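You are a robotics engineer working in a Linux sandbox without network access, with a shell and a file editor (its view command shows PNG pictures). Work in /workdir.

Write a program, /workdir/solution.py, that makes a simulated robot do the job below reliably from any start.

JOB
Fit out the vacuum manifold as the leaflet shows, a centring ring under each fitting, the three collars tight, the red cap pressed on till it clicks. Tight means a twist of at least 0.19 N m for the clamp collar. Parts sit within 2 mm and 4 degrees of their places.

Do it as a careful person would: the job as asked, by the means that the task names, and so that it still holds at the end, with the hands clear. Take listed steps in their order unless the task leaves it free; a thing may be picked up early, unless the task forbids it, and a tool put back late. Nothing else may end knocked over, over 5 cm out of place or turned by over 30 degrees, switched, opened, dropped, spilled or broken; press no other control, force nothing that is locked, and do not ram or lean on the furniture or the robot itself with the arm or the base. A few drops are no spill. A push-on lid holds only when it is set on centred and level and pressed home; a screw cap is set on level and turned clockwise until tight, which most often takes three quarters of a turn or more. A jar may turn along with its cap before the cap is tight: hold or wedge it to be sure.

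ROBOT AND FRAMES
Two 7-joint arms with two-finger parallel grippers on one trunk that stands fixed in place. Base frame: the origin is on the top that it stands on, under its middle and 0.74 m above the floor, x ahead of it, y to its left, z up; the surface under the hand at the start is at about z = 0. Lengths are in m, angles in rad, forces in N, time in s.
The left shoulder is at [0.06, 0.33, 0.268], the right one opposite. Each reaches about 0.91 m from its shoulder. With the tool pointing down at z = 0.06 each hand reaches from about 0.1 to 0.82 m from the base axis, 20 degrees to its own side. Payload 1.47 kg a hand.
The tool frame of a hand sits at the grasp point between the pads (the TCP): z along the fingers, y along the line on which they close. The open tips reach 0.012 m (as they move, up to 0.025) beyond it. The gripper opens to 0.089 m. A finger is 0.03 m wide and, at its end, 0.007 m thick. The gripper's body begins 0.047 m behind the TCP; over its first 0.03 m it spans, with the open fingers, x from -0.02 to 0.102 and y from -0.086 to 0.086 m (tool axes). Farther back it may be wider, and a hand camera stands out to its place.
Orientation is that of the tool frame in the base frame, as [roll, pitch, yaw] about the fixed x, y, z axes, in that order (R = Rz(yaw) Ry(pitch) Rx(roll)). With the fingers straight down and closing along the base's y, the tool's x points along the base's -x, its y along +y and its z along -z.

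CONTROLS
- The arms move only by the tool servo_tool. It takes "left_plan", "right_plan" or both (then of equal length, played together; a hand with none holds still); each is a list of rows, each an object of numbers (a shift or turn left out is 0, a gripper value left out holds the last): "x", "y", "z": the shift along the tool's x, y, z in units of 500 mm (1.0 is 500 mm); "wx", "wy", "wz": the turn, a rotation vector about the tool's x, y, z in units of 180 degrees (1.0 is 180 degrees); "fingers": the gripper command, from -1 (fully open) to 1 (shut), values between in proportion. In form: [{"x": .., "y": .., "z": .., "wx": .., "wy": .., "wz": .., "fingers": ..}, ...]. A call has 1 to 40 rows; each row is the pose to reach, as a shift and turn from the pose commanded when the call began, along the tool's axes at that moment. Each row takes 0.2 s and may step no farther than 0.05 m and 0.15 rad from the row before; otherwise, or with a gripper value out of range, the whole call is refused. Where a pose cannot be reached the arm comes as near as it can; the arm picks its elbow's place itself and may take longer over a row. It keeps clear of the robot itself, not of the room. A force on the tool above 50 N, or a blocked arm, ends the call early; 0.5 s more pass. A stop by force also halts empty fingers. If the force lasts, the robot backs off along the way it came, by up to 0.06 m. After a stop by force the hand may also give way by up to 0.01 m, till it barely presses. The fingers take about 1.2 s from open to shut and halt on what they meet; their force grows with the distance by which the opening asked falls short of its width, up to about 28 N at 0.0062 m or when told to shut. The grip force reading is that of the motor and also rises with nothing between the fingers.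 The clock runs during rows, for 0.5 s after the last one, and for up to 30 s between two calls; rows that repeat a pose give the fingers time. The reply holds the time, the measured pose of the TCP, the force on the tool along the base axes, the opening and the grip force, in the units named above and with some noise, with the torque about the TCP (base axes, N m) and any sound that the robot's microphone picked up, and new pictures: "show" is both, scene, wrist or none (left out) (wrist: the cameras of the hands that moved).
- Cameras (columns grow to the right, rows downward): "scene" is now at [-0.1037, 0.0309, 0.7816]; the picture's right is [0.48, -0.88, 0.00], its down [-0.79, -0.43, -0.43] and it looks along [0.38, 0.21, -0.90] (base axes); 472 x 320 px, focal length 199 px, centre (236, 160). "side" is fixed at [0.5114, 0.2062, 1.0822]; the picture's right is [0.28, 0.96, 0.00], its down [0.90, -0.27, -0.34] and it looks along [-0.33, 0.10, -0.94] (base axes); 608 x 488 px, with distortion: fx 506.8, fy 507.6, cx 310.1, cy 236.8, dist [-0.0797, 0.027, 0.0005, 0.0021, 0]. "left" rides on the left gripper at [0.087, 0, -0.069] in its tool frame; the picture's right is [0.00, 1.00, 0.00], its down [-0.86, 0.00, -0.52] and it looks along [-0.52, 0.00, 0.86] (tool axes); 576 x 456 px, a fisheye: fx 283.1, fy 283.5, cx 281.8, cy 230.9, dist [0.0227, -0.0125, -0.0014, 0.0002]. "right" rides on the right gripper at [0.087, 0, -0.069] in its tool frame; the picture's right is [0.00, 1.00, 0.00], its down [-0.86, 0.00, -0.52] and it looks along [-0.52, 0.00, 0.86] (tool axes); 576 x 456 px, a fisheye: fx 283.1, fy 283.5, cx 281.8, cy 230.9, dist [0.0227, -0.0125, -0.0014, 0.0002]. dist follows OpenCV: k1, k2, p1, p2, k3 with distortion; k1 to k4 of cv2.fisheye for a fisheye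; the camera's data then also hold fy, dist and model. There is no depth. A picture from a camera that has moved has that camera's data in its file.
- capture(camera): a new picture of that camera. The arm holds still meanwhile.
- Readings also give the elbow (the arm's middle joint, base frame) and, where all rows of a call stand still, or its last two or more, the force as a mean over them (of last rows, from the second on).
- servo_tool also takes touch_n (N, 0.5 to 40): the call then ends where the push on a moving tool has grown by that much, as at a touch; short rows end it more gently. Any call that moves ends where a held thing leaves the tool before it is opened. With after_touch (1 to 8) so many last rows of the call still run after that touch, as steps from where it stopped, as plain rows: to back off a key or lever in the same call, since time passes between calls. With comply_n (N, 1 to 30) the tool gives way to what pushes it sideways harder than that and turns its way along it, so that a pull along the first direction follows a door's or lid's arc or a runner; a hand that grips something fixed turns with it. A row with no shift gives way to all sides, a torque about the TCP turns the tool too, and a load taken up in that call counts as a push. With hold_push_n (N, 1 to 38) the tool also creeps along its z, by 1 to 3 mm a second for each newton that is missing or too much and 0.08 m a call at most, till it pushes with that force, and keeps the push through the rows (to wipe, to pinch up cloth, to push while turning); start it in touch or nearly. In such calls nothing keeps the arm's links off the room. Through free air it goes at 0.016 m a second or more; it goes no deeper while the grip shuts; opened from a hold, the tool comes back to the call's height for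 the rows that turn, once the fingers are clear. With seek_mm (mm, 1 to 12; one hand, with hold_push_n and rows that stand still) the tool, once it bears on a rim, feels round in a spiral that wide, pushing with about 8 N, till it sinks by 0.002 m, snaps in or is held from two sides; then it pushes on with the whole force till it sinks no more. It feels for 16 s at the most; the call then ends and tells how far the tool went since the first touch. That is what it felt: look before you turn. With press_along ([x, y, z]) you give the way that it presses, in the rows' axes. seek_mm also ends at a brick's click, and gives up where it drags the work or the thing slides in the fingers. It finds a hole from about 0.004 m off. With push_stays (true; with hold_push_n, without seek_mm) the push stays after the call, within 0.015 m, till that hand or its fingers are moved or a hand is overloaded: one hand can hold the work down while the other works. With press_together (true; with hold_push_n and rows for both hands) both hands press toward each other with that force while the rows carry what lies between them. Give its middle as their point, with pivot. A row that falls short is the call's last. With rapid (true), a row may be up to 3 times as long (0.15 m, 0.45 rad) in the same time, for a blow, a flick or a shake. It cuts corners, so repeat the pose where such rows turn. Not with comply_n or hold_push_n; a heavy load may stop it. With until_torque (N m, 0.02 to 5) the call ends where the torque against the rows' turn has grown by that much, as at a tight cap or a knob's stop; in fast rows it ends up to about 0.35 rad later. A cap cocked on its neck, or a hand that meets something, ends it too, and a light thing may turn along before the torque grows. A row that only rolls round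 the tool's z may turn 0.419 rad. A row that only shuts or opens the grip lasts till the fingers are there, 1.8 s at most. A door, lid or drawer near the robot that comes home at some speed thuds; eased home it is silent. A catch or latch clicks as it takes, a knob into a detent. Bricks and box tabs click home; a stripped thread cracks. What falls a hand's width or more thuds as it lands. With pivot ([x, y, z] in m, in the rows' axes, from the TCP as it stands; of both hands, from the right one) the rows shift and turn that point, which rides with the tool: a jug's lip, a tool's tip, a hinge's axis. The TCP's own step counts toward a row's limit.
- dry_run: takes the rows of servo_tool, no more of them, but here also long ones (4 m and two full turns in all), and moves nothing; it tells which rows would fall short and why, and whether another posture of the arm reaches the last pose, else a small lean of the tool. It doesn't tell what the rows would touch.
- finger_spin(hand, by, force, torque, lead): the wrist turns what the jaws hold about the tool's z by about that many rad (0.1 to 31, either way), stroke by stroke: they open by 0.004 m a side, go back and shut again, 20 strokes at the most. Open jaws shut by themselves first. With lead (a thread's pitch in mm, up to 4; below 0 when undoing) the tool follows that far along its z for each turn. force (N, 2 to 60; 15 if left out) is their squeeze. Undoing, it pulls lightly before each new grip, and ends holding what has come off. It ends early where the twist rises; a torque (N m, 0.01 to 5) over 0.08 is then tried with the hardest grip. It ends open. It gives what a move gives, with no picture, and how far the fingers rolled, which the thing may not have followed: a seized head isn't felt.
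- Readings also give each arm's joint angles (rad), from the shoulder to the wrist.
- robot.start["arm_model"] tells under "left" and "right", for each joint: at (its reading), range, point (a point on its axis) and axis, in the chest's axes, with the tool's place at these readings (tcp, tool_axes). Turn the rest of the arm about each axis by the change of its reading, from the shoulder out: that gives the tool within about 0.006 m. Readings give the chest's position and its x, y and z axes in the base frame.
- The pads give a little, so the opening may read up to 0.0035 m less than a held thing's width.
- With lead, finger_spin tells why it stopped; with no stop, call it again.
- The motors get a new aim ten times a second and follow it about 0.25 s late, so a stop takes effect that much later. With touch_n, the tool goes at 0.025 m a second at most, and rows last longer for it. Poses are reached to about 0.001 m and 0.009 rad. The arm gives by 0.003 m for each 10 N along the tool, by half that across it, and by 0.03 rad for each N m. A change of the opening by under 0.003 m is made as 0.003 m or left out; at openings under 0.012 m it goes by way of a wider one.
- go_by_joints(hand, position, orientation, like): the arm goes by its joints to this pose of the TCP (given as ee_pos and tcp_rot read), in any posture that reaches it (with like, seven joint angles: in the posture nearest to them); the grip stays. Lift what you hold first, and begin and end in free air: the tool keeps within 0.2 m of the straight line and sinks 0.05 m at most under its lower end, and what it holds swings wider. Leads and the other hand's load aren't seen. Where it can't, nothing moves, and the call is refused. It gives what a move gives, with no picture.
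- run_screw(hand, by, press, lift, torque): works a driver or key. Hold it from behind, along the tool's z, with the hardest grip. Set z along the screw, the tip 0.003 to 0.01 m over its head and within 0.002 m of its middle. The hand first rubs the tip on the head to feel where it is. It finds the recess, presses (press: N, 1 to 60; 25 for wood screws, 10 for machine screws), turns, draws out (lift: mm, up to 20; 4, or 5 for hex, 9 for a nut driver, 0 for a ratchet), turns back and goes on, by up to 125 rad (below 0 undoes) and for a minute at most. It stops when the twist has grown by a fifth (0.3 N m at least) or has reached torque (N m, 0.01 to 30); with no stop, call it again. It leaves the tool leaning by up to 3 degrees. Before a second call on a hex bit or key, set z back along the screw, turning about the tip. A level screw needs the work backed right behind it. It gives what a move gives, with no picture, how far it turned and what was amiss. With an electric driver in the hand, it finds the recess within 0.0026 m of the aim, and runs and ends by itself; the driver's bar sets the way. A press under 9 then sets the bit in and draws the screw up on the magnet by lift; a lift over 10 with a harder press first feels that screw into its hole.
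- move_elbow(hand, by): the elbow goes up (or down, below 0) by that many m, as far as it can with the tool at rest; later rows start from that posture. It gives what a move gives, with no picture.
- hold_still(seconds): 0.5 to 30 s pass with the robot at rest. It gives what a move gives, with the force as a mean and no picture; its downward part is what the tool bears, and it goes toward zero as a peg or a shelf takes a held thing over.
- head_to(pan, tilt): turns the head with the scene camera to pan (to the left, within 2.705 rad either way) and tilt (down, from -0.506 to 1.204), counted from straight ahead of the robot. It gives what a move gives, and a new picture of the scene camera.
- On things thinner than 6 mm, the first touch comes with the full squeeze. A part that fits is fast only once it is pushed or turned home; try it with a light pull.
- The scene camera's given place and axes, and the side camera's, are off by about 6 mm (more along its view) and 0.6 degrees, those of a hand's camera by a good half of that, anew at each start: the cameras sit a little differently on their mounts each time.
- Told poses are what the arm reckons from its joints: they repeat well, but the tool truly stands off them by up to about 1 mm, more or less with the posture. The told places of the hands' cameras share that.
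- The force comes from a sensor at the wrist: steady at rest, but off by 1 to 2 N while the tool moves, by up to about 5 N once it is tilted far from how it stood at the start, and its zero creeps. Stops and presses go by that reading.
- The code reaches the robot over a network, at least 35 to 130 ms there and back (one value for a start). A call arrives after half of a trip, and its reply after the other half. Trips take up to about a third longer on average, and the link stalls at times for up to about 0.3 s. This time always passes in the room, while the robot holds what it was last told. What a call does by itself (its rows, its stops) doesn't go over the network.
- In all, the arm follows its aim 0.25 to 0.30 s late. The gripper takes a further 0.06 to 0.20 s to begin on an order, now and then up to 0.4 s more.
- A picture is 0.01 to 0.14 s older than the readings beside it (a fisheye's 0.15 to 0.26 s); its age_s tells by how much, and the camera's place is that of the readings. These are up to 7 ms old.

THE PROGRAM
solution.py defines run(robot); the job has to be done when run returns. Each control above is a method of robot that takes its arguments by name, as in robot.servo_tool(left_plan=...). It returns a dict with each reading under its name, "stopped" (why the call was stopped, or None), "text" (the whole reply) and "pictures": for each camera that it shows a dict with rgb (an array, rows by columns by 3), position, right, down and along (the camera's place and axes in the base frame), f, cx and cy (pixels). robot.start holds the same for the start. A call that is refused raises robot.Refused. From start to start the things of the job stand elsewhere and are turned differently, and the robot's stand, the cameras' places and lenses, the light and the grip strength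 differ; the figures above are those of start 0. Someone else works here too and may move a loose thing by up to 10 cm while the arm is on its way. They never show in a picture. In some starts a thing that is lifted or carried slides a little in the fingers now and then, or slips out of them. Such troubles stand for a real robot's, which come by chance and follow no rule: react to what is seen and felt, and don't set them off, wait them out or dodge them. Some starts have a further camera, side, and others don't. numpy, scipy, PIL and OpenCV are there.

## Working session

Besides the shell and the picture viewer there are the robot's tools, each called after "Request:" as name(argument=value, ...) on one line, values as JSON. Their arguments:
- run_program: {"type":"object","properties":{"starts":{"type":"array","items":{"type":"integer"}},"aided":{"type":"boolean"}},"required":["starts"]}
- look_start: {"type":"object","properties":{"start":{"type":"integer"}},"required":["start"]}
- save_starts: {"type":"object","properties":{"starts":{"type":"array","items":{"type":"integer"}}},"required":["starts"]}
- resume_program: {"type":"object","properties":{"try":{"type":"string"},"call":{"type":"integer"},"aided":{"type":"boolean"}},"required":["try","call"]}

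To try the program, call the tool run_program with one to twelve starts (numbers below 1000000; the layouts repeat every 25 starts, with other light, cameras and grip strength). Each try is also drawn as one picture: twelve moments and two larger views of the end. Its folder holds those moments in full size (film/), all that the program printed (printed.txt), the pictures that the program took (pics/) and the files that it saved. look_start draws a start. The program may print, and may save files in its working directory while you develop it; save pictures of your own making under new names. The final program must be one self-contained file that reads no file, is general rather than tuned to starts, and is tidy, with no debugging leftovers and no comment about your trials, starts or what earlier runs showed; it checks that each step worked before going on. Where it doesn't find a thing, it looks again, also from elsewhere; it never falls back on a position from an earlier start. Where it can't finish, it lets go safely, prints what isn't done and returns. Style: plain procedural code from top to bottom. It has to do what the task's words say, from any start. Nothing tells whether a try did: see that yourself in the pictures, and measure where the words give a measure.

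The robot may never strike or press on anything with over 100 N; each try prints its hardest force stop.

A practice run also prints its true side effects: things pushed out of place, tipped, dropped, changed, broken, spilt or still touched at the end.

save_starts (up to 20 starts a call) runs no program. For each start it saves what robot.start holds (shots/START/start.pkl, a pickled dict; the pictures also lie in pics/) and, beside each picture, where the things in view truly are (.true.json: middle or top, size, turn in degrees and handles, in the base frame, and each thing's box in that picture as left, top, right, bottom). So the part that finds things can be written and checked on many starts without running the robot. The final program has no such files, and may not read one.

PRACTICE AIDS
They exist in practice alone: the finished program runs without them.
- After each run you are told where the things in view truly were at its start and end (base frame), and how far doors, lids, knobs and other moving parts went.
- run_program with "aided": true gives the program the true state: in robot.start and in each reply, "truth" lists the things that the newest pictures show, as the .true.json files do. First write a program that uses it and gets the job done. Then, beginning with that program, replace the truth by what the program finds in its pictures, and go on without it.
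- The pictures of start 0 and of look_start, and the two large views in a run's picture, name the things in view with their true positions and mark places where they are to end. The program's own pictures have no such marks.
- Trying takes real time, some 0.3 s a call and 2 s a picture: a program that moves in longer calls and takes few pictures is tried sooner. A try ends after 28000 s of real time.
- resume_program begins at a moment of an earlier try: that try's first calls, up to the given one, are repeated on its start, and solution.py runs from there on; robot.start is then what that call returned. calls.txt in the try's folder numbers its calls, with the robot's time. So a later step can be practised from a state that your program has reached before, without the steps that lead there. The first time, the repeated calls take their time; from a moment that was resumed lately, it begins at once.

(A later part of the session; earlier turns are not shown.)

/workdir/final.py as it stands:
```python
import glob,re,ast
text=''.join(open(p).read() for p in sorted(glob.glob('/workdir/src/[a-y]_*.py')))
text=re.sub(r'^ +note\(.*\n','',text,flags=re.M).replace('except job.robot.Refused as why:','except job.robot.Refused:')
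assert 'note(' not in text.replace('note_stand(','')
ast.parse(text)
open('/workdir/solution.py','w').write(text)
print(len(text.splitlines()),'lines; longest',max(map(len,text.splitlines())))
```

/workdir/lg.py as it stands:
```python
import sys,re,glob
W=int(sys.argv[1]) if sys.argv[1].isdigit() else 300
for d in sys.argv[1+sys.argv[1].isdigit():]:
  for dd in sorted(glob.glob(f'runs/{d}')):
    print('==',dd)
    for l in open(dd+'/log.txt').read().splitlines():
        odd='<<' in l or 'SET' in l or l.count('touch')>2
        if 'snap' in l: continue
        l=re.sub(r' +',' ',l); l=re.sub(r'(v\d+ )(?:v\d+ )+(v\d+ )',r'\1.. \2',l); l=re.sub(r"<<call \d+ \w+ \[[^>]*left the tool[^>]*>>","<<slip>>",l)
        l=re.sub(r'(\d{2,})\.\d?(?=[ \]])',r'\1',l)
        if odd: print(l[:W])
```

Request:
run_program(starts=[215,202,210,224,206,65], aided=true)

```text
start 215: the program ran to its end; ended at 919 s after 534 calls; force stops 0; side effects: none; picture: runs/031_start215/film.png
truly, at the start (base frame, m): centring ring middle [0.453, 0.492, 0.021], turned -122.0 degrees; gauge head middle [0.255, 0.073, 0.035], turned 90.0 degrees; centring ring middle [0.417, 0.432, 0.021], turned -122.0 degrees; vent valve middle [0.174, 0.281, 0.028], turned 160.0 degrees; centring ring middle [0.38, 0.373, 0.021], turned -122.0 degrees; hose nozzle middle [0.278, 0.347, 0.027], turned -10.0 degrees; clamp collar middle [0.141, 0.202, 0.011], turned 43.0 degrees; clamp collar middle [-0.118, -0.048, 0.011], turned 67.0 degrees; clamp collar middle [0.271, -0.106, 0.011], turned -23.0 degrees; dust cap middle [0.079, 0.013, 0.012], turned 157.0 degrees; leaflet middle [0.546, 0.07, 0.133], turned -138.0 degrees; ring stand middle [0.417, 0.432, 0.011],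 turned -122.0 degrees
truly, at the end (base frame, m): centring ring middle [0.186, 0.11, 0.076], turned 149.0 degrees; gauge head middle [0.312, 0.237, 0.113], turned 135.0 degrees; centring ring middle [0.25, 0.174, 0.076], turned 162.0 degrees; vent valve middle [0.25, 0.174, 0.106], turned -95.0 degrees; centring ring middle [0.313, 0.238, 0.076], turned -136.0 degrees; hose nozzle middle [0.186, 0.11, 0.105], turned -58.0 degrees; clamp collar middle [0.313, 0.238, 0.078], turned -22.0 degrees; clamp collar middle [0.186, 0.111, 0.078], turned -72.0 degrees; clamp collar middle [0.25, 0.175, 0.078], turned -15.0 degrees; dust cap middle [0.186, 0.11, 0.126], turned -158.0 degrees
The manifold is fitted out.

start 202: the program ran to its end; ended at 1449 s after 748 calls; force stops 0; side effects: none; picture: runs/031_start202/film.png
truly, at the start (base frame, m): centring ring middle [0.429, 0.476, 0.021], turned -115.0 degrees; gauge head middle [0.357, 0.172, 0.035], turned -98.0 degrees; centring ring middle [0.4, 0.413, 0.021], turned -115.0 degrees; vent valve middle [0.166, 0.251, 0.028], turned -79.0 degrees; centring ring middle [0.371, 0.349, 0.021], turned -115.0 degrees; hose nozzle middle [0.558, 0.581, 0.027], turned 102.0 degrees; clamp collar middle [0.134, -0.02, 0.011], turned -71.0 degrees; clamp collar middle [0.228, 0.055, 0.011], turned 128.0 degrees; clamp collar middle [0.401, 0.104, 0.011], turned 137.0 degrees; dust cap middle [0.135, 0.201, 0.012], turned -21.0 degrees; ring stand middle [0.4, 0.413, 0.011], turned -115.0 degrees; leaflet middle [0.611, -0.011, 0.133], turned -134.0 degrees
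truly, at the end (base frame, m): centring ring middle [0.186, 0.111, 0.076], turned -177.0 degrees; gauge head middle [0.314, 0.239, 0.113], turned -129.0 degrees; centring ring middle [0.25, 0.175, 0.076], turned 155.0 degrees; vent valve middle [0.25, 0.174, 0.106], turned -35.0 degrees; centring ring middle [0.314, 0.239, 0.076], turned -131.0 degrees; hose nozzle middle [0.186, 0.111, 0.105], turned 10.0 degrees; clamp collar middle [0.186, 0.111, 0.078], turned 44.0 degrees; clamp collar middle [0.25, 0.175, 0.078], turned 4.0 degrees; clamp collar middle [0.313, 0.238, 0.078], turned 154.0 degrees; dust cap middle [0.186, 0.111, 0.126], turned -66.0 degrees
Setback: the right arm stopped (right hand): the held thing left the tool; the commanded pose is now the measured one.
Setback: not found: collar.
The manifold is fitted out.

start 210: the program ran to its end; ended at 975 s after 542 calls; force stops 0; side effects: none; picture: runs/031_start210/film.png
truly, at the start (base frame, m): centring ring middle [0.096, 0.131, 0.021], turned -85.0 degrees; gauge head middle [0.333, 0.257, 0.035], turned -15.0 degrees; centring ring middle [0.102, 0.061, 0.021], turned -85.0 degrees; vent valve middle [0.23, 0.108, 0.028], turned 156.0 degrees; centring ring middle [0.108, -0.008, 0.021], turned -85.0 degrees; hose nozzle middle [-0.018, 0.119, 0.027], turned -96.0 degrees; clamp collar middle [0.351, -0.259, 0.011], turned 84.0 degrees; clamp collar middle [0.223, -0.41, 0.011], turned -175.0 degrees; clamp collar middle [0.045, -0.469, 0.011], turned -85.0 degrees; dust cap middle [0.357, -0.189, 0.012], turned 174.0 degrees; leaflet middle [0.55, -0.116, 0.133], turned -107.0 degrees
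truly, at the end (base frame, m): centring ring middle [0.203, -0.24, 0.076], turned -41.0 degrees; gauge head middle [0.203, -0.06, 0.113], turned -45.0 degrees; centring ring middle [0.203, -0.15, 0.076], turned 139.0 degrees; vent valve middle [0.203, -0.151, 0.106], turned 124.0 degrees; centring ring middle [0.203, -0.06, 0.076], turned -159.0 degrees; hose nozzle middle [0.202, -0.24, 0.105], turned 40.0 degrees; clamp collar middle [0.203, -0.06, 0.078], turned -128.0 degrees; clamp collar middle [0.203, -0.15, 0.078], turned 158.0 degrees; clamp collar middle [0.203, -0.24, 0.078], turned 60.0 degrees; dust cap middle [0.202, -0.24, 0.126], turned 114.0 degrees
The manifold is fitted out.

start 224: the program ran to its end; ended at 997 s after 591 calls; force stops 0; side effects: none; picture: runs/031_start224/film.png
truly, at the start (base frame, m): centring ring middle [0.375, 0.547, 0.021], turned -113.0 degrees; gauge head middle [0.376, 0.21, 0.035], turned 37.0 degrees; centring ring middle [0.348, 0.483, 0.021], turned -113.0 degrees; vent valve middle [0.478, 0.324, 0.028], turned 9.0 degrees; centring ring middle [0.321, 0.418, 0.021], turned -113.0 degrees; hose nozzle middle [0.59, 0.358, 0.027], turned -87.0 degrees; clamp collar middle [0.275, 0.017, 0.011], turned -97.0 degrees; clamp collar middle [0.185, 0.285, 0.011], turned -14.0 degrees; clamp collar middle [0.332, 0.138, 0.011], turned -146.0 degrees; dust cap middle [0.128, -0.043, 0.012], turned 174.0 degrees; leaflet middle [0.53, 0.017, 0.133], turned -129.0 degrees; ring stand middle [0.348, 0.483, 0.011], turned -113.0 degrees
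truly, at the end (base frame, m): centring ring middle [0.186, 0.111, 0.076], turned -152.0 degrees; gauge head middle [0.314, 0.238, 0.113], turned 66.0 degrees; centring ring middle [0.25, 0.175, 0.076], turned -145.0 degrees; vent valve middle [0.25, 0.175, 0.106], turned -36.0 degrees; centring ring middle [0.314, 0.238, 0.076], turned -173.0 degrees; hose nozzle middle [0.186, 0.111, 0.105], turned 178.0 degrees; clamp collar middle [0.186, 0.111, 0.078], turned -85.0 degrees; clamp collar middle [0.25, 0.175, 0.078], turned -1.0 degrees; clamp collar middle [0.313, 0.238, 0.078], turned -61.0 degrees; dust cap middle [0.186, 0.111, 0.126], turned 85.0 degrees
Setback: the nozzle is not between the fingers.
The manifold is fitted out.

start 206: the program ran to its end; ended at 971 s after 549 calls; force stops 0; side effects: none; picture: runs/031_start206/film.png
truly, at the start (base frame, m): centring ring middle [0.445, 0.575, 0.021], turned -118.0 degrees; gauge head middle [0.518, 0.29, 0.035], turned 7.0 degrees; centring ring middle [0.412, 0.513, 0.021], turned -118.0 degrees; vent valve middle [0.475, 0.193, 0.028], turned -8.0 degrees; centring ring middle [0.379, 0.452, 0.021], turned -118.0 degrees; hose nozzle middle [0.576, 0.599, 0.027], turned -9.0 degrees; clamp collar middle [0.163, -0.055, 0.011], turned 77.0 degrees; clamp collar middle [0.073, 0.099, 0.011], turned 77.0 degrees; clamp collar middle [0.238, 0.029, 0.011], turned 85.0 degrees; dust cap middle [0.105, 0.011, 0.012], turned 128.0 degrees; ring stand middle [0.412, 0.513, 0.011], turned -118.0 degrees; leaflet middle [0.473, -0.066, 0.133], turned -136.0 degrees
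truly, at the end (base frame, m): centring ring middle [0.186, 0.182, 0.076], turned 125.0 degrees; gauge head middle [0.313, 0.308, 0.113], turned 35.0 degrees; centring ring middle [0.25, 0.246, 0.076], turned 147.0 degrees; vent valve middle [0.25, 0.246, 0.106], turned 7.0 degrees; centring ring middle [0.313, 0.309, 0.076], turned -153.0 degrees; hose nozzle middle [0.186, 0.182, 0.105], turned -86.0 degrees; clamp collar middle [0.186, 0.182, 0.078], turned 62.0 degrees; clamp collar middle [0.25, 0.245, 0.078], turned 72.0 degrees; clamp collar middle [0.313, 0.309, 0.078], turned 82.0 degrees; dust cap middle [0.186, 0.182, 0.126], turned -172.0 degrees
The manifold is fitted out.

start 65: the program ran to its end; ended at 952 s after 566 calls; force stops 0; side effects: none; picture: runs/031_start65/film.png
truly, at the start (base frame, m): centring ring middle [0.453, 0.492, 0.021], turned -122.0 degrees; gauge head middle [0.255, 0.073, 0.035], turned 90.0 degrees; centring ring middle [0.417, 0.432, 0.021], turned -122.0 degrees; vent valve middle [0.174, 0.281, 0.028], turned 160.0 degrees; centring ring middle [0.38, 0.373, 0.021], turned -122.0 degrees; hose nozzle middle [0.278, 0.347, 0.027], turned -10.0 degrees; clamp collar middle [0.141, 0.202, 0.011], turned 43.0 degrees; clamp collar middle [-0.118, -0.048, 0.011], turned 67.0 degrees; clamp collar middle [0.271, -0.106, 0.011], turned -23.0 degrees; dust cap middle [0.079, 0.013, 0.012], turned 157.0 degrees; leaflet middle [0.546, 0.07, 0.133], turned -138.0 degrees; ring stand middle [0.417, 0.432, 0.011], turned -122.0 degrees
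truly, at the end (base frame, m): centring ring middle [0.185, 0.111, 0.076], turned -168.0 degrees; gauge head middle [0.312, 0.238, 0.113], turned 118.0 degrees; centring ring middle [0.25, 0.175, 0.076], turned -150.0 degrees; vent valve middle [0.25, 0.175, 0.106], turned -140.0 degrees; centring ring middle [0.313, 0.238, 0.076], turned -123.0 degrees; hose nozzle middle [0.185, 0.111, 0.105], turned -74.0 degrees; clamp collar middle [0.313, 0.238, 0.078], turned -22.0 degrees; clamp collar middle [0.186, 0.111, 0.078], turned -80.0 degrees; clamp collar middle [0.25, 0.175, 0.078], turned 47.0 degrees; dust cap middle [0.185, 0.111, 0.126], turned -158.0 degrees
The manifold is fitted out.
```

```bash
cd /workdir; for d in runs/031_*; do echo == $d; grep -A1 "OFF" $d/log.txt | tr -s ' ' | sed 's/.*OFF/OFF/; s/v[0-9]* //g' | grep -v '^--' | cut -c1-330 | paste - - | sed 's/\t/ | /' | cut -c1-420; done; python3 lg.py 1500 '031_start202'
```

```text
== runs/031_start202
OFF [1.7 0.6]; touch [-2.3 -2.2 1.2]; set 0.27 [ 0. -1.4];  | turn r 2.4 0.29 [-0.3 0.2]; stop 18.5; -0.15; 0.16; 0.17; 0.19; 0.20; 0.24; 0.26; 0.23; 0.11; 0.10; 0.10; 0.29; 
OFF [ 0. -2.4]; touch [-0.7 1.9 1.7]; set 0.30 [-0.7 -0.5];  | turn r 2.4 0.34 [-0. 0.1]; stop 18.5; -0.17; 0.19; 0.20; 0.21; 0.22; 0.27; 
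OFF [2.9 0.8]; touch [ 0.3 0.4 11. ]; grip 0.30 [-0.5]; touch [ 0.7 -0.2 10.7]; touch [ 0.8 1.2 10.8]; touch [-0.7 0.8 9.4]; touch [-3.7 0. 0.9]; set 0.38 [-0.1 0.5];  | turn r 2.4 0.39 [ 0.1 -0.2]; stop 18.5; -0.11; 0.14; 0.15; 0.18; 0.21; 0.22; 0.24; 0.27; 
== runs/031_start206
OFF [-1. -1.5]; touch [-0.2 0.4 0.1]; set 0.26 [0.1 0.7];  | turn r 2.4 0.26 [-0.3 0.2]; stop 18.6; -0.16; 0.18; 0.19; 0.21; 0.23; 0.23; 0.28; 
OFF [-1.8 -1.6]; touch [ 0.6 0.3 -0.2]; set 0.27 [-0.6 -0.8];  | turn r 2.4 0.32 [0.2 0.3]; stop 18.5; -0.17; 0.16; 0.18; 0.20; 0.23; 0.26; 0.28; 
OFF [-1. 2.8]; touch [-0. -0.1 9.4]; grip 0.37 [-0.3]; touch [ 1.2 -0.2 8.6]; touch [0.8 0.9 8.5]; touch [-1.5 0.7 9. ]; touch [-0.9 0.3 8.7]; touch [-0.3 -1.6 1. ]; set 0.38 [-0.8 0.4];  | turn r 2.4 0.38 [-0.2 -0.1]; stop 18.5; -0.18; 0.18; 0.19; 0.21; 0.23; 0.26; 0.29; 
== runs/031_start210
OFF [1.7 0.5]; touch [-1.4 -0.4 1.6]; set 0.34 [-0.3 0. ];  | turn l 2.4 0.28 [ 0.1 -0. ]; stop 18.6; -0.16; 0.17; 0.18; 0.20; 0.24; 0.24; 0.27; 
OFF [ 1. -2.2]; touch [-1.1 1.7 -1.1]; set 0.34 [-0.9 -1. ];  | turn l 2.2 0.25 [0.6 0.2]; stop 18.5; -0.16; 0.19; 0.20; 0.23; 0.23; 0.24; 0.29; 
OFF [-1.3 2.7]; touch [ 1.6 -1.8 0.2]; set 0.36 [0.1 0.1];  | turn l 2.4 0.37 [-0.7 -0.3]; stop 18.6; -0.15; 0.17; 0.18; 0.20; 0.21; 0.24; 0.26; 0.30; 
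== runs/031_start215
OFF [-1. -1.5]; touch [1.4 0.8 3.6]; set 0.30 [ 0.2 -1. ];  | turn r 2.4 0.29 [-0.4 0.9]; stop 18.5; -0.14; 0.15; 0.15; 0.18; 0.22; 0.24; 0.25; 0.24; 0.11; 0.10; 0.27; 
OFF [ 0.9 -2.2]; touch [-1.3 0.9 0.5]; set 0.30 [-0.4 -1. ];  | turn r 2.4 0.32 [-0.9 -1. ]; stop 18.5; -0.14; 0.18; 0.19; 0.21; 0.25; 0.25; 0.28; 
OFF [-2.9 -0.9]; touch [ 2.5 0. -0.3]; set 0.35 [-0.9 -0.5];  | turn r 2.4 0.40 [0.5 0.1]; stop 18.5; -0.16; 0.18; 0.20; 0.23; 0.24; 0.27; 
== runs/031_start224
OFF [ 0.9 -1.5]; touch [-0.6 0.4 -2. ]; set 0.27 [ 0.3 -0.1];  | turn l 2.4 0.27 [-0.1 -0.2]; stop 18.8; -0.20; 0.19; 0.19; 0.22; 0.26; 0.27; 
OFF [2.2 0.9]; touch [-0.3 -0.1 1. ]; set 0.25 [-0.3 -0.3];  | turn r 2.4 0.34 [-0. 0.4]; stop 18.5; -0.14; 0.18; 0.18; 0.21; 0.23; 0.25; 0.29; 
OFF [-2.8 -1.1]; touch [-0.4 0.4 9.5]; grip 0.33 [0.4]; touch [3.4 0.9 2.4]; set 0.40 [ 0.4 -0.6];  | turn r 2.4 0.41 [ 0.1 -0.1]; stop 18.5; -0.14; 0.17; 0.18; 0.21; 0.23; 0.25; 0.23; 0.10; 0.08; 0.17; 0.28; 
== runs/031_start65
OFF [-1.8 0. ]; touch [2.1 0.1 3.8]; set 0.32 [-0. -0.6];  | turn r 2.4 0.26 [-0.3 0.8]; stop 18.8; -0.14; 0.15; 0.17; 0.19; 0.20; 0.22; 0.24; 0.28; 
OFF [-0.4 -2.4]; touch [ 0.2 -0.1 17.4]; grip 0.34 [0.5]; touch [0.4 1.3 0.9]; set 0.26 [ 0.5 -1. ];  | turn r 2.4 0.33 [-0.3 -0.7]; stop 18.6; -0.14; 0.14; 0.14; 0.16; 0.18; 0.21; 0.24; 0.26; 0.29; 
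OFF [-1.9 -2.3]; touch [ 0.6 0.1 11.4]; grip 0.27 [0.1]; touch [ 1.1 -0.2 11.3]; touch [ 0.9 1. 11.2]; touch [-0.7 1.4 11.2]; touch [-0.5 0.6 11.1]; touch [ 0.4 -0.3 11. ]; touch [ 0.4 -0.2 11.1]; touch [2.7 1.2 2. ]; set 0.37 [ 0.8 -0.7];  | turn r 2.4 0.38 [-0. -0.]; stop 18.6; -0.17; 0.17; 0.18; 0.20; 0.23; 0.24; 0.19; 0.16; 0.11; 0.02; 0.00; 0.23; 0.27; 
== runs/031_start202
collar0 r c1.2 l0.00>0.00 ; v53 hover 0.54 [-0.8 -0.7 0. ]; v54 near 0.47/0.47; <<slip>> 
SET: the right arm stopped (right hand): the held thing left the tool; the commanded pose is now the measured one; v55 .. v57 inspect 0.03/2 [315 194 28] [ 4.6 -3.2 8.3]; v58 .. v60 inspect 0.31/2 [220 143 72] [ 6.1 -7.9 -1.2]; v61 v62 inspect 0.20/2 [352 297 26] [ 6.4 7.7 -0.1]; v63 .. v65 inspect 0.00/2 [227 54 0.8] [ 0. 0. 10]; v66 .. v69 inspect 0.17/2 [-318 -159 -31] [-7.2 -6.9 0.1]; v70 .. v73 inspect 0.30/2 [815 437 65] [6.5 7. 3. ]; v74 .. v83 
SET: not found: collar; v84 .. v86 inspect 0.29/2 [270 271 48] [-7.1 7.1 0.5]; v87 v88 inspect 0.39/2 [346 200 5.5] [ 1.3 -0.9 9.9]; v89 witness 0.33; 0.37 1.2; 
collar0 l c1.0 l0.25>-0.09 <<stage>>; v90 hover 0.50 [-1. 0.4 0. ]; v91 near 0.40/0.40; 
collar2 r c1.8 l0.00>0.00 ; v102 hover 0.50 [-0.4 0.1 0. ]; v103 near 0.45/0.45; v104 grip 0.44 [1.4]; seat 0.33/1.0 [-0.3 -0. ]; OFF [2.9 0.8]; touch [ 0.3 0.4 11 ]; v105 grip 0.30 [-0.5]; touch [ 0.7 -0.2 10]; touch [ 0.8 1.2 10]; touch [-0.7 0.8 9.4]; touch [-3.7 0. 0.9]; v106 set 0.38 [-0.1 0.5]; v107 
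```

```bash
cd /workdir && python3 final.py && python3 unused.py && cp solution.py final_031.py && wc solution.py && head -60 solution.py
```

```text
1911 lines; longest 126
unused top run
attrs never read {None}
1911 lines; over 130: 0 max 126
['            print(f"Setback: {trouble}.")', '            print(f"Setback: {trouble}.")', '        print(f"Giving up: {trouble}.")', '            print(f"Setback: {trouble}.")', '    print(f"Not done: {left}." if left else "The manifold is fitted out.")']
 1911 12335 95229 solution.py
"""Fit out the vacuum manifold: rings, fittings, collars and the red cap."""
import itertools
from types import SimpleNamespace

import cv2
import numpy as np
from scipy import ndimage
from scipy.optimize import least_squares
from scipy.spatial.transform import Rotation

# ---------------------------------------------------------------- the robot

HANDS = ("left", "right")
OTHER = {"left": "right", "right": "left"}
SHOULDER = {"left": np.array([0.06, 0.33, 0.268]), "right": np.array([0.06, -0.33, 0.268])}
SIGN = {"left": np.array([-1.0, 1, -1, 1, -1, 1, -1]), "right": np.ones(7)}
LINKS = np.array([[0, 0, 0], [0, 0, 0], [0, 0, 0.293], [0.0525, 0, 0],
                  [-0.0775, 0, 0.3425], [0, 0, 0], [-0.076, 0, 0.097]])
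FLANGE_TO_TCP = 0.1498
LOW = np.array([-3.054, -2.024, -3.054, -0.052, -3.054, -1.658, -3.054])
HIGH = np.array([3.054, 2.059, 3.054, 3.159, 3.054, 3.106, 3.054])
FLIP = np.diag([-1.0, -1.0, 1.0])
UP = np.array([0.0, 0.0, 1.0])
FULL_WIDTH = 0.0888
CAMERA_AT = np.array([0.087, 0.0, -0.069])

# Capsules (frame, from, to, radius) of the right arm; frame 7 is the tool's. The left mirrors it.
ARM_CAPSULES = [
    (0, (0, -0.02, 0), (0, 0.07, 0), 0.052),
    (1, (0, 0.075, 0), (0, 0.075, 0.11), 0.048), (1, (0, 0.04, 0.11), (0, -0.02, 0.11), 0.05),
    (1, (0, 0, 0.16), (0, 0, 0.2), 0.046),
    (2, (0, 0, -0.05), (0.0525, 0, 0), 0.05), (2, (0.0525, 0.015, 0), (0.0525, -0.07, 0), 0.048),
    (3, (-0.04, -0.07, 0.03), (-0.0775, -0.07, 0.06), 0.046), (3, (-0.0775, 0, 0.05), (-0.0775, 0, 0.19), 0.047),
    (4, (0, -0.03, -0.115), (0, -0.06, -0.08), 0.036), (4, (0, -0.06, -0.04), (0, -0.06, 0), 0.04),
    (5, (0, 0, 0), (-0.076, 0, -0.01), 0.044), (5, (-0.076, 0, 0.025), (-0.076, 0, 0.07), 0.042),
    (7, (0, 0, -0.145), (0, 0, -0.115), 0.04), (7, (0, -0.025, -0.08), (0, 0.025, -0.08), 0.031),
    (7, (0.012, -0.03, -0.06), (0.012, 0.03, -0.06), 0.013), (7, (-0.012, -0.03, -0.06), (-0.012, 0.03, -0.06), 0.013),
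    (7, (0.04, 0, -0.088), (0.065, 0, -0.08), 0.012), (7, (0.087, 0, -0.074), (0.087, 0, -0.074), 0.023),
    (7, (-0.04, -0.012, -0.125), (-0.04, 0.012, -0.125), 0.02),
    (7, (-0.035, -0.012, -0.095), (-0.035, 0.012, -0.095), 0.018)]
# Balls of one finger: x, y beyond the pad, height over the tip, radius.
FINGER_BALLS = np.array([
    [-0.011, 0.0035, 0.004, 0.0045], [0, 0.0035, 0.004, 0.0045], [0.011, 0.0035, 0.004, 0.0045],
    [-0.009, 0.005, 0.015, 0.007], [0.009, 0.005, 0.015, 0.007],
    [-0.007, 0.008, 0.029, 0.009], [0.007, 0.008, 0.029, 0.009],
    [0, 0.016, 0.045, 0.016], [0, 0.025, 0.063, 0.017]])
# The camera mast: capsules (from, to, radius), and the middle and half size of the plate at its foot.
MAST = [((0, 0, 0.02), (0, 0, 0.06), 0.046), ((-0.078, 0, 0.1), (-0.078, 0, 0.1), 0.035),
        ((0, 0, 0.1), (-0.16, 0, 0.76), 0.024), ((-0.16, 0, 0.8), (-0.16, 0, 0.8), 0.11)]
MAST_PLATE = np.array([[-0.003, 0, 0.098], [0.077, 0.028, 0.009]])


def unit(v):
    return v / (np.linalg.norm(v, axis=-1, keepdims=True) + 1e-12)


def norm(v):
    return np.linalg.norm(v, axis=-1)
```

Request:
run_program(starts=[225,226,227,228,229,230,231,232,233,234,235,240])

```text
start 225: the program ran to its end; ended at 1106 s after 640 calls; force stops 0; side effects: none; picture: runs/032_start225/film.png
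truly, at the start (base frame, m): centring ring middle [0.218, 0.585, 0.021], turned -89.0 degrees; gauge head middle [0.414, 0.55, 0.035], turned -71.0 degrees; centring ring middle [0.22, 0.515, 0.021], turned -89.0 degrees; vent valve middle [0.159, 0.204, 0.028], turned 100.0 degrees; centring ring middle [0.222, 0.445, 0.021], turned -89.0 degrees; hose nozzle middle [0.079, 0.422, 0.027], turned 116.0 degrees; clamp collar middle [0.146, 0.084, 0.011], turned 93.0 degrees; clamp collar middle [0.128, -0.144, 0.011], turned -121.0 degrees; clamp collar middle [0.343, 0.324, 0.011], turned 102.0 degrees; dust cap middle [0.34, 0.216, 0.012], turned -76.0 degrees; leaflet middle [0.56, 0.282, 0.133], turned -89.0 degrees; ring stand middle [0.22, 0.515, 0.011], turned -89.0 degrees
truly, at the end (base frame, m): centring ring middle [0.253, 0.109, 0.076], turned 167.0 degrees; gauge head middle [0.253, 0.289, 0.113], turned -144.0 degrees; centring ring middle [0.254, 0.2, 0.076], turned -146.0 degrees; vent valve middle [0.254, 0.2, 0.106], turned 100.0 degrees; centring ring middle [0.253, 0.29, 0.076], turned 66.0 degrees; hose nozzle middle [0.253, 0.109, 0.105], turned -3.0 degrees; clamp collar middle [0.253, 0.2, 0.078], turned -34.0 degrees; clamp collar middle [0.253, 0.11, 0.078], turned -67.0 degrees; clamp collar middle [0.253, 0.29, 0.078], turned 156.0 degrees; dust cap middle [0.253, 0.109, 0.126], turned -61.0 degrees
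Setback: the ring slipped out of the fingers.
Setback: the ring slipped out of the fingers.
Setback: the collar slipped out of the fingers.
The manifold is fitted out.

start 226: the program ran to its end; ended at 961 s after 547 calls; force stops 0; side effects: none; picture: runs/032_start226/film.png
truly, at the start (base frame, m): centring ring middle [0.105, -0.06, 0.021], turned -11.0 degrees; gauge head middle [0.038, -0.112, 0.035], turned 68.0 degrees; centring ring middle [0.174, -0.073, 0.021], turned -11.0 degrees; vent valve middle [0.38, -0.178, 0.028], turned -41.0 degrees; centring ring middle [0.243, -0.086, 0.021], turned -11.0 degrees; hose nozzle middle [0.091, 0.072, 0.027], turned 55.0 degrees; clamp collar middle [0.533, -0.366, 0.011], turned -134.0 degrees; clamp collar middle [0.414, -0.319, 0.011], turned 156.0 degrees; clamp collar middle [0.289, -0.428, 0.011], turned -149.0 degrees; dust cap middle [0.456, -0.545, 0.012], turned 48.0 degrees; leaflet middle [0.527, -0.029, 0.133], turned -57.0 degrees; ring stand middle [0.174, -0.073, 0.011], turned -11.0 degrees
truly, at the end (base frame, m): centring ring middle [0.313, -0.309, 0.076], turned -24.0 degrees; gauge head middle [0.186, -0.182, 0.113], turned 68.0 degrees; centring ring middle [0.186, -0.182, 0.076], turned -7.0 degrees; vent valve middle [0.249, -0.245, 0.106], turned -101.0 degrees; centring ring middle [0.249, -0.245, 0.076], turned -26.0 degrees; hose nozzle middle [0.313, -0.309, 0.105], turned 41.0 degrees; clamp collar middle [0.313, -0.309, 0.078], turned -124.0 degrees; clamp collar middle [0.186, -0.182, 0.078], turned 165.0 degrees; clamp collar middle [0.25, -0.245, 0.078], turned -172.0 degrees; dust cap middle [0.313, -0.309, 0.126], turned 79.0 degrees
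Setback: the valve is not between the fingers.
The manifold is fitted out.

start 227: the program ran to its end; ended at 1014 s after 563 calls; force stops 0; side effects: none; picture: runs/032_start227/film.png
truly, at the start (base frame, m): centring ring middle [0.429, 0.476, 0.021], turned -115.0 degrees; gauge head middle [0.357, 0.172, 0.035], turned -98.0 degrees; centring ring middle [0.4, 0.413, 0.021], turned -115.0 degrees; vent valve middle [0.166, 0.251, 0.028], turned -79.0 degrees; centring ring middle [0.371, 0.349, 0.021], turned -115.0 degrees; hose nozzle middle [0.558, 0.581, 0.027], turned 102.0 degrees; clamp collar middle [0.134, -0.02, 0.011], turned -71.0 degrees; clamp collar middle [0.228, 0.055, 0.011], turned 128.0 degrees; clamp collar middle [0.401, 0.104, 0.011], turned 137.0 degrees; dust cap middle [0.135, 0.201, 0.012], turned -21.0 degrees; leaflet middle [0.611, -0.011, 0.133], turned -134.0 degrees; ring stand middle [0.4, 0.413, 0.011], turned -115.0 degrees
truly, at the end (base frame, m): centring ring middle [0.186, 0.111, 0.076], turned 140.0 degrees; gauge head middle [0.314, 0.238, 0.113], turned -113.0 degrees; centring ring middle [0.25, 0.175, 0.076], turned 157.0 degrees; vent valve middle [0.25, 0.175, 0.106], turned -34.0 degrees; centring ring middle [0.314, 0.238, 0.076], turned -162.0 degrees; hose nozzle middle [0.187, 0.111, 0.105], turned 26.0 degrees; clamp collar middle [0.186, 0.111, 0.078], turned 103.0 degrees; clamp collar middle [0.25, 0.175, 0.078], turned -72.0 degrees; clamp collar middle [0.313, 0.238, 0.078], turned 180.0 degrees; dust cap middle [0.187, 0.111, 0.126], turned 9.0 degrees
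The manifold is fitted out.

start 228: the program ran to its end; ended at 943 s after 540 calls; force stops 0; side effects: none; picture: runs/032_start228/film.png
truly, at the start (base frame, m): centring ring middle [0.215, 0.61, 0.021], turned -76.0 degrees; gauge head middle [0.359, 0.495, 0.035], turned 62.0 degrees; centring ring middle [0.232, 0.542, 0.021], turned -76.0 degrees; vent valve middle [0.08, 0.598, 0.028], turned -137.0 degrees; centring ring middle [0.249, 0.474, 0.021], turned -76.0 degrees; hose nozzle middle [0.402, 0.579, 0.027], turned -66.0 degrees; clamp collar middle [0.205, 0.006, 0.011], turned 138.0 degrees; clamp collar middle [0.346, 0.156, 0.011], turned 14.0 degrees; clamp collar middle [0.258, -0.239, 0.011], turned 104.0 degrees; dust cap middle [0.097, 0.001, 0.012], turned -141.0 degrees; leaflet middle [0.557, 0.115, 0.133], turned -103.0 degrees; ring stand middle [0.232, 0.542, 0.011], turned -76.0 degrees
truly, at the end (base frame, m): centring ring middle [0.253, 0.11, 0.076], turned -180.0 degrees; gauge head middle [0.254, 0.29, 0.113], turned 17.0 degrees; centring ring middle [0.254, 0.2, 0.076], turned -133.0 degrees; vent valve middle [0.254, 0.2, 0.106], turned 118.0 degrees; centring ring middle [0.254, 0.29, 0.076], turned -154.0 degrees; hose nozzle middle [0.253, 0.109, 0.105], turned -141.0 degrees; clamp collar middle [0.253, 0.2, 0.078], turned 116.0 degrees; clamp collar middle [0.253, 0.29, 0.078], turned 68.0 degrees; clamp collar middle [0.253, 0.11, 0.078], turned -142.0 degrees; dust cap middle [0.253, 0.109, 0.126], turned -81.0 degrees
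The manifold is fitted out.

start 229: the program ran to its end; ended at 935 s after 554 calls; force stops 0; side effects: none; picture: runs/032_start229/film.png
truly, at the start (base frame, m): centring ring middle [0.445, 0.507, 0.021], turned -133.0 degrees; gauge head middle [0.401, 0.1, 0.035], turned 36.0 degrees; centring ring middle [0.396, 0.456, 0.021], turned -133.0 degrees; vent valve middle [0.478, 0.423, 0.028], turned -78.0 degrees; centring ring middle [0.348, 0.406, 0.021], turned -133.0 degrees; hose nozzle middle [0.596, 0.341, 0.027], turned 49.0 degrees; clamp collar middle [0.194, 0.272, 0.011], turned 51.0 degrees; clamp collar middle [0.215, 0.034, 0.011], turned 64.0 degrees; clamp collar middle [0.127, 0.184, 0.011], turned 115.0 degrees; dust cap middle [0.099, 0.017, 0.012], turned -133.0 degrees; ring stand middle [0.396, 0.456, 0.011], turned -133.0 degrees; leaflet middle [0.543, -0.045, 0.133], turned -147.0 degrees
truly, at the end (base frame, m): centring ring middle [0.186, 0.111, 0.076], turned 153.0 degrees; gauge head middle [0.314, 0.238, 0.113], turned 51.0 degrees; centring ring middle [0.25, 0.175, 0.076], turned 152.0 degrees; vent valve middle [0.25, 0.174, 0.106], turned -123.0 degrees; centring ring middle [0.314, 0.238, 0.076], turned -179.0 degrees; hose nozzle middle [0.186, 0.11, 0.105], turned -11.0 degrees; clamp collar middle [0.313, 0.238, 0.078], turned 63.0 degrees; clamp collar middle [0.186, 0.111, 0.078], turned -167.0 degrees; clamp collar middle [0.25, 0.175, 0.078], turned -101.0 degrees; dust cap middle [0.186, 0.11, 0.126], turned -88.0 degrees
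The manifold is fitted out.

start 230: the simulator could not run this start; take another

start 231: the program ran to its end; ended at 912 s after 529 calls; force stops 0; side effects: none; picture: runs/032_start231/film.png
truly, at the start (base frame, m): centring ring middle [0.445, 0.575, 0.021], turned -118.0 degrees; gauge head middle [0.518, 0.29, 0.035], turned 7.0 degrees; centring ring middle [0.412, 0.513, 0.021], turned -118.0 degrees; vent valve middle [0.475, 0.193, 0.028], turned -8.0 degrees; centring ring middle [0.379, 0.452, 0.021], turned -118.0 degrees; hose nozzle middle [0.576, 0.599, 0.027], turned -9.0 degrees; clamp collar middle [0.163, -0.055, 0.011], turned 77.0 degrees; clamp collar middle [0.073, 0.099, 0.011], turned 77.0 degrees; clamp collar middle [0.238, 0.029, 0.011], turned 85.0 degrees; dust cap middle [0.105, 0.011, 0.012], turned 128.0 degrees; leaflet middle [0.473, -0.066, 0.133], turned -136.0 degrees; ring stand middle [0.412, 0.513, 0.011], turned -118.0 degrees
truly, at the end (base frame, m): centring ring middle [0.186, 0.182, 0.076], turned 138.0 degrees; gauge head middle [0.313, 0.31, 0.113], turned 0.0 degrees; centring ring middle [0.25, 0.246, 0.076], turned 108.0 degrees; vent valve middle [0.25, 0.246, 0.106], turned 37.0 degrees; centring ring middle [0.313, 0.31, 0.076], turned -106.0 degrees; hose nozzle middle [0.186, 0.182, 0.105], turned -115.0 degrees; clamp collar middle [0.186, 0.182, 0.078], turned 77.0 degrees; clamp collar middle [0.25, 0.245, 0.078], turned 72.0 degrees; clamp collar middle [0.313, 0.309, 0.078], turned 116.0 degrees; dust cap middle [0.186, 0.182, 0.126], turned -172.0 degrees
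The manifold is fitted out.

start 232: the program ran to its end; ended at 1008 s after 585 calls; force stops 0; side effects: none; picture: runs/032_start232/film.png
truly, at the start (base frame, m): centring ring middle [0.129, -0.045, 0.021], turned -40.0 degrees; gauge head middle [0.102, -0.125, 0.035], turned 48.0 degrees; centring ring middle [0.183, -0.09, 0.021], turned -40.0 degrees; vent valve middle [-0.12, -0.068, 0.028], turned 74.0 degrees; centring ring middle [0.237, -0.134, 0.021], turned -40.0 degrees; hose nozzle middle [0.212, 0.022, 0.027], turned -107.0 degrees; clamp collar middle [0.242, -0.473, 0.011], turned -109.0 degrees; clamp collar middle [0.448, -0.294, 0.011], turned -62.0 degrees; clamp collar middle [0.513, -0.373, 0.011], turned -94.0 degrees; dust cap middle [0.449, -0.495, 0.012], turned -148.0 degrees; leaflet middle [0.56, -0.025, 0.133], turned -50.0 degrees; ring stand middle [0.183, -0.089, 0.011], turned -40.0 degrees
truly, at the end (base frame, m): centring ring middle [0.313, -0.309, 0.076], turned -59.0 degrees; gauge head middle [0.187, -0.183, 0.113], turned 48.0 degrees; centring ring middle [0.249, -0.245, 0.076], turned -39.0 degrees; vent valve middle [0.249, -0.245, 0.106], turned -106.0 degrees; centring ring middle [0.186, -0.182, 0.076], turned -8.0 degrees; hose nozzle middle [0.313, -0.309, 0.105], turned -23.0 degrees; clamp collar middle [0.25, -0.245, 0.078], turned -115.0 degrees; clamp collar middle [0.186, -0.182, 0.078], turned -102.0 degrees; clamp collar middle [0.313, -0.309, 0.078], turned -93.0 degrees; dust cap middle [0.313, -0.309, 0.126], turned -164.0 degrees
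Setback: the nozzle is not between the fingers.
Setback: the nozzle does not sit right on port 3.
The manifold is fitted out.

start 233: the program ran to its end; ended at 966 s after 536 calls; force stops 0; side effects: none; picture: runs/032_start233/film.png
truly, at the start (base frame, m): centring ring middle [0.49, 0.436, 0.021], turned -140.0 degrees; gauge head middle [0.529, 0.56, 0.035], turned -156.0 degrees; centring ring middle [0.436, 0.391, 0.021], turned -140.0 degrees; vent valve middle [0.232, 0.348, 0.028], turned -115.0 degrees; centring ring middle [0.382, 0.346, 0.021], turned -140.0 degrees; hose nozzle middle [0.478, 0.198, 0.027], turned -158.0 degrees; clamp collar middle [0.289, -0.146, 0.011], turned 128.0 degrees; clamp collar middle [0.215, -0.097, 0.011], turned 42.0 degrees; clamp collar middle [0.371, 0.15, 0.011], turned 24.0 degrees; dust cap middle [0.262, 0.04, 0.012], turned 64.0 degrees; ring stand middle [0.436, 0.391, 0.011], turned -140.0 degrees; leaflet middle [0.614, -0.029, 0.133], turned -134.0 degrees
truly, at the end (base frame, m): centring ring middle [0.186, 0.111, 0.076], turned 145.0 degrees; gauge head middle [0.314, 0.238, 0.113], turned 144.0 degrees; centring ring middle [0.25, 0.175, 0.076], turned 145.0 degrees; vent valve middle [0.249, 0.175, 0.106], turned -130.0 degrees; centring ring middle [0.313, 0.238, 0.076], turned 174.0 degrees; hose nozzle middle [0.186, 0.11, 0.105], turned -114.0 degrees; clamp collar middle [0.186, 0.111, 0.078], turned -173.0 degrees; clamp collar middle [0.25, 0.175, 0.078], turned 143.0 degrees; clamp collar middle [0.313, 0.238, 0.078], turned 36.0 degrees; dust cap middle [0.186, 0.11, 0.126], turned 94.0 degrees
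The manifold is fitted out.

start 234: the program ran to its end; ended at 1141 s after 625 calls; force stops 0; side effects: none; picture: runs/032_start234/film.png
truly, at the start (base frame, m): centring ring middle [0.474, 0.539, 0.021], turned -161.0 degrees; gauge head middle [0.233, 0.363, 0.035], turned -129.0 degrees; centring ring middle [0.408, 0.516, 0.021], turned -161.0 degrees; vent valve middle [0.466, 0.673, 0.028], turned -109.0 degrees; centring ring middle [0.342, 0.493, 0.021], turned -161.0 degrees; hose nozzle middle [0.544, 0.592, 0.027], turned 168.0 degrees; clamp collar middle [0.326, 0.056, 0.011], turned 35.0 degrees; clamp collar middle [-0.098, 0.101, 0.011], turned -47.0 degrees; clamp collar middle [0.107, 0.226, 0.011], turned -122.0 degrees; dust cap middle [0.19, 0.025, 0.012], turned 53.0 degrees; leaflet middle [0.48, -0.027, 0.133], turned -133.0 degrees; ring stand middle [0.408, 0.516, 0.011], turned -161.0 degrees
truly, at the end (base frame, m): centring ring middle [0.186, 0.182, 0.076], turned 19.0 degrees; gauge head middle [0.314, 0.309, 0.113], turned -144.0 degrees; centring ring middle [0.25, 0.245, 0.076], turned 174.0 degrees; vent valve middle [0.25, 0.245, 0.106], turned 177.0 degrees; centring ring middle [0.314, 0.309, 0.076], turned 158.0 degrees; hose nozzle middle [0.186, 0.181, 0.105], turned 63.0 degrees; clamp collar middle [0.25, 0.245, 0.078], turned -110.0 degrees; clamp collar middle [0.186, 0.182, 0.078], turned 85.0 degrees; clamp collar middle [0.313, 0.309, 0.078], turned -94.0 degrees; dust cap middle [0.186, 0.181, 0.126], turned 64.0 degrees
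Setback: the collar slipped out of the fingers.
Setback: the cap is not between the fingers.
The manifold is fitted out.

start 235: the program ran to its end; ended at 1300 s after 723 calls; force stops 0; side effects: none; picture: runs/032_start235/film.png
truly, at the start (base frame, m): centring ring middle [0.096, 0.131, 0.021], turned -85.0 degrees; gauge head middle [0.333, 0.257, 0.035], turned -15.0 degrees; centring ring middle [0.102, 0.062, 0.021], turned -85.0 degrees; vent valve middle [0.23, 0.108, 0.028], turned 156.0 degrees; centring ring middle [0.108, -0.008, 0.021], turned -85.0 degrees; hose nozzle middle [-0.018, 0.119, 0.027], turned -96.0 degrees; clamp collar middle [0.351, -0.259, 0.011], turned 84.0 degrees; clamp collar middle [0.223, -0.41, 0.011], turned -175.0 degrees; clamp collar middle [0.045, -0.469, 0.011], turned -85.0 degrees; dust cap middle [0.357, -0.189, 0.012], turned 174.0 degrees; leaflet middle [0.55, -0.115, 0.133], turned -107.0 degrees; ring stand middle [0.102, 0.062, 0.011], turned -85.0 degrees
truly, at the end (base frame, m): centring ring middle [0.203, -0.239, 0.076], turned -16.0 degrees; gauge head middle [0.204, -0.06, 0.113], turned -45.0 degrees; centring ring middle [0.203, -0.15, 0.076], turned 138.0 degrees; vent valve middle [0.202, -0.15, 0.106], turned 124.0 degrees; centring ring middle [0.203, -0.06, 0.076], turned -157.0 degrees; hose nozzle middle [0.203, -0.239, 0.105], turned 53.0 degrees; clamp collar middle [0.203, -0.06, 0.078], turned 128.0 degrees; clamp collar middle [0.203, -0.15, 0.078], turned 101.0 degrees; clamp collar middle [0.203, -0.24, 0.078], turned 61.0 degrees; dust cap middle [0.203, -0.239, 0.126], turned 129.0 degrees
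Setback: the right arm stopped (right hand): the held thing left the tool; the commanded pose is now the measured one.
Setback: the valve slipped out of the fingers.
Setback: the collar slipped out of the fingers.
The manifold is fitted out.

start 240: the program ran to its end; ended at 1000 s after 547 calls; force stops 0; side effects: none; picture: runs/032_start240/film.png
truly, at the start (base frame, m): centring ring middle [0.453, 0.492, 0.021], turned -122.0 degrees; gauge head middle [0.255, 0.073, 0.035], turned 90.0 degrees; centring ring middle [0.417, 0.432, 0.021], turned -122.0 degrees; vent valve middle [0.174, 0.281, 0.028], turned 160.0 degrees; centring ring middle [0.38, 0.373, 0.021], turned -122.0 degrees; hose nozzle middle [0.278, 0.347, 0.027], turned -10.0 degrees; clamp collar middle [0.141, 0.202, 0.011], turned 43.0 degrees; clamp collar middle [-0.118, -0.048, 0.011], turned 67.0 degrees; clamp collar middle [0.271, -0.106, 0.011], turned -23.0 degrees; dust cap middle [0.079, 0.013, 0.012], turned 157.0 degrees; leaflet middle [0.546, 0.07, 0.133], turned -138.0 degrees; ring stand middle [0.417, 0.432, 0.011], turned -122.0 degrees
truly, at the end (base frame, m): centring ring middle [0.186, 0.111, 0.076], turned -168.0 degrees; gauge head middle [0.314, 0.238, 0.113], turned 105.0 degrees; centring ring middle [0.25, 0.175, 0.076], turned -149.0 degrees; vent valve middle [0.25, 0.175, 0.106], turned -140.0 degrees; centring ring middle [0.313, 0.238, 0.076], turned -167.0 degrees; hose nozzle middle [0.186, 0.111, 0.105], turned -39.0 degrees; clamp collar middle [0.313, 0.238, 0.078], turned -23.0 degrees; clamp collar middle [0.186, 0.111, 0.078], turned -73.0 degrees; clamp collar middle [0.25, 0.175, 0.078], turned 23.0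 degrees; dust cap middle [0.186, 0.111, 0.126], turned -143.0 degrees
Setback: the fingers met something on their way to the collar.
The manifold is fitted out.
```

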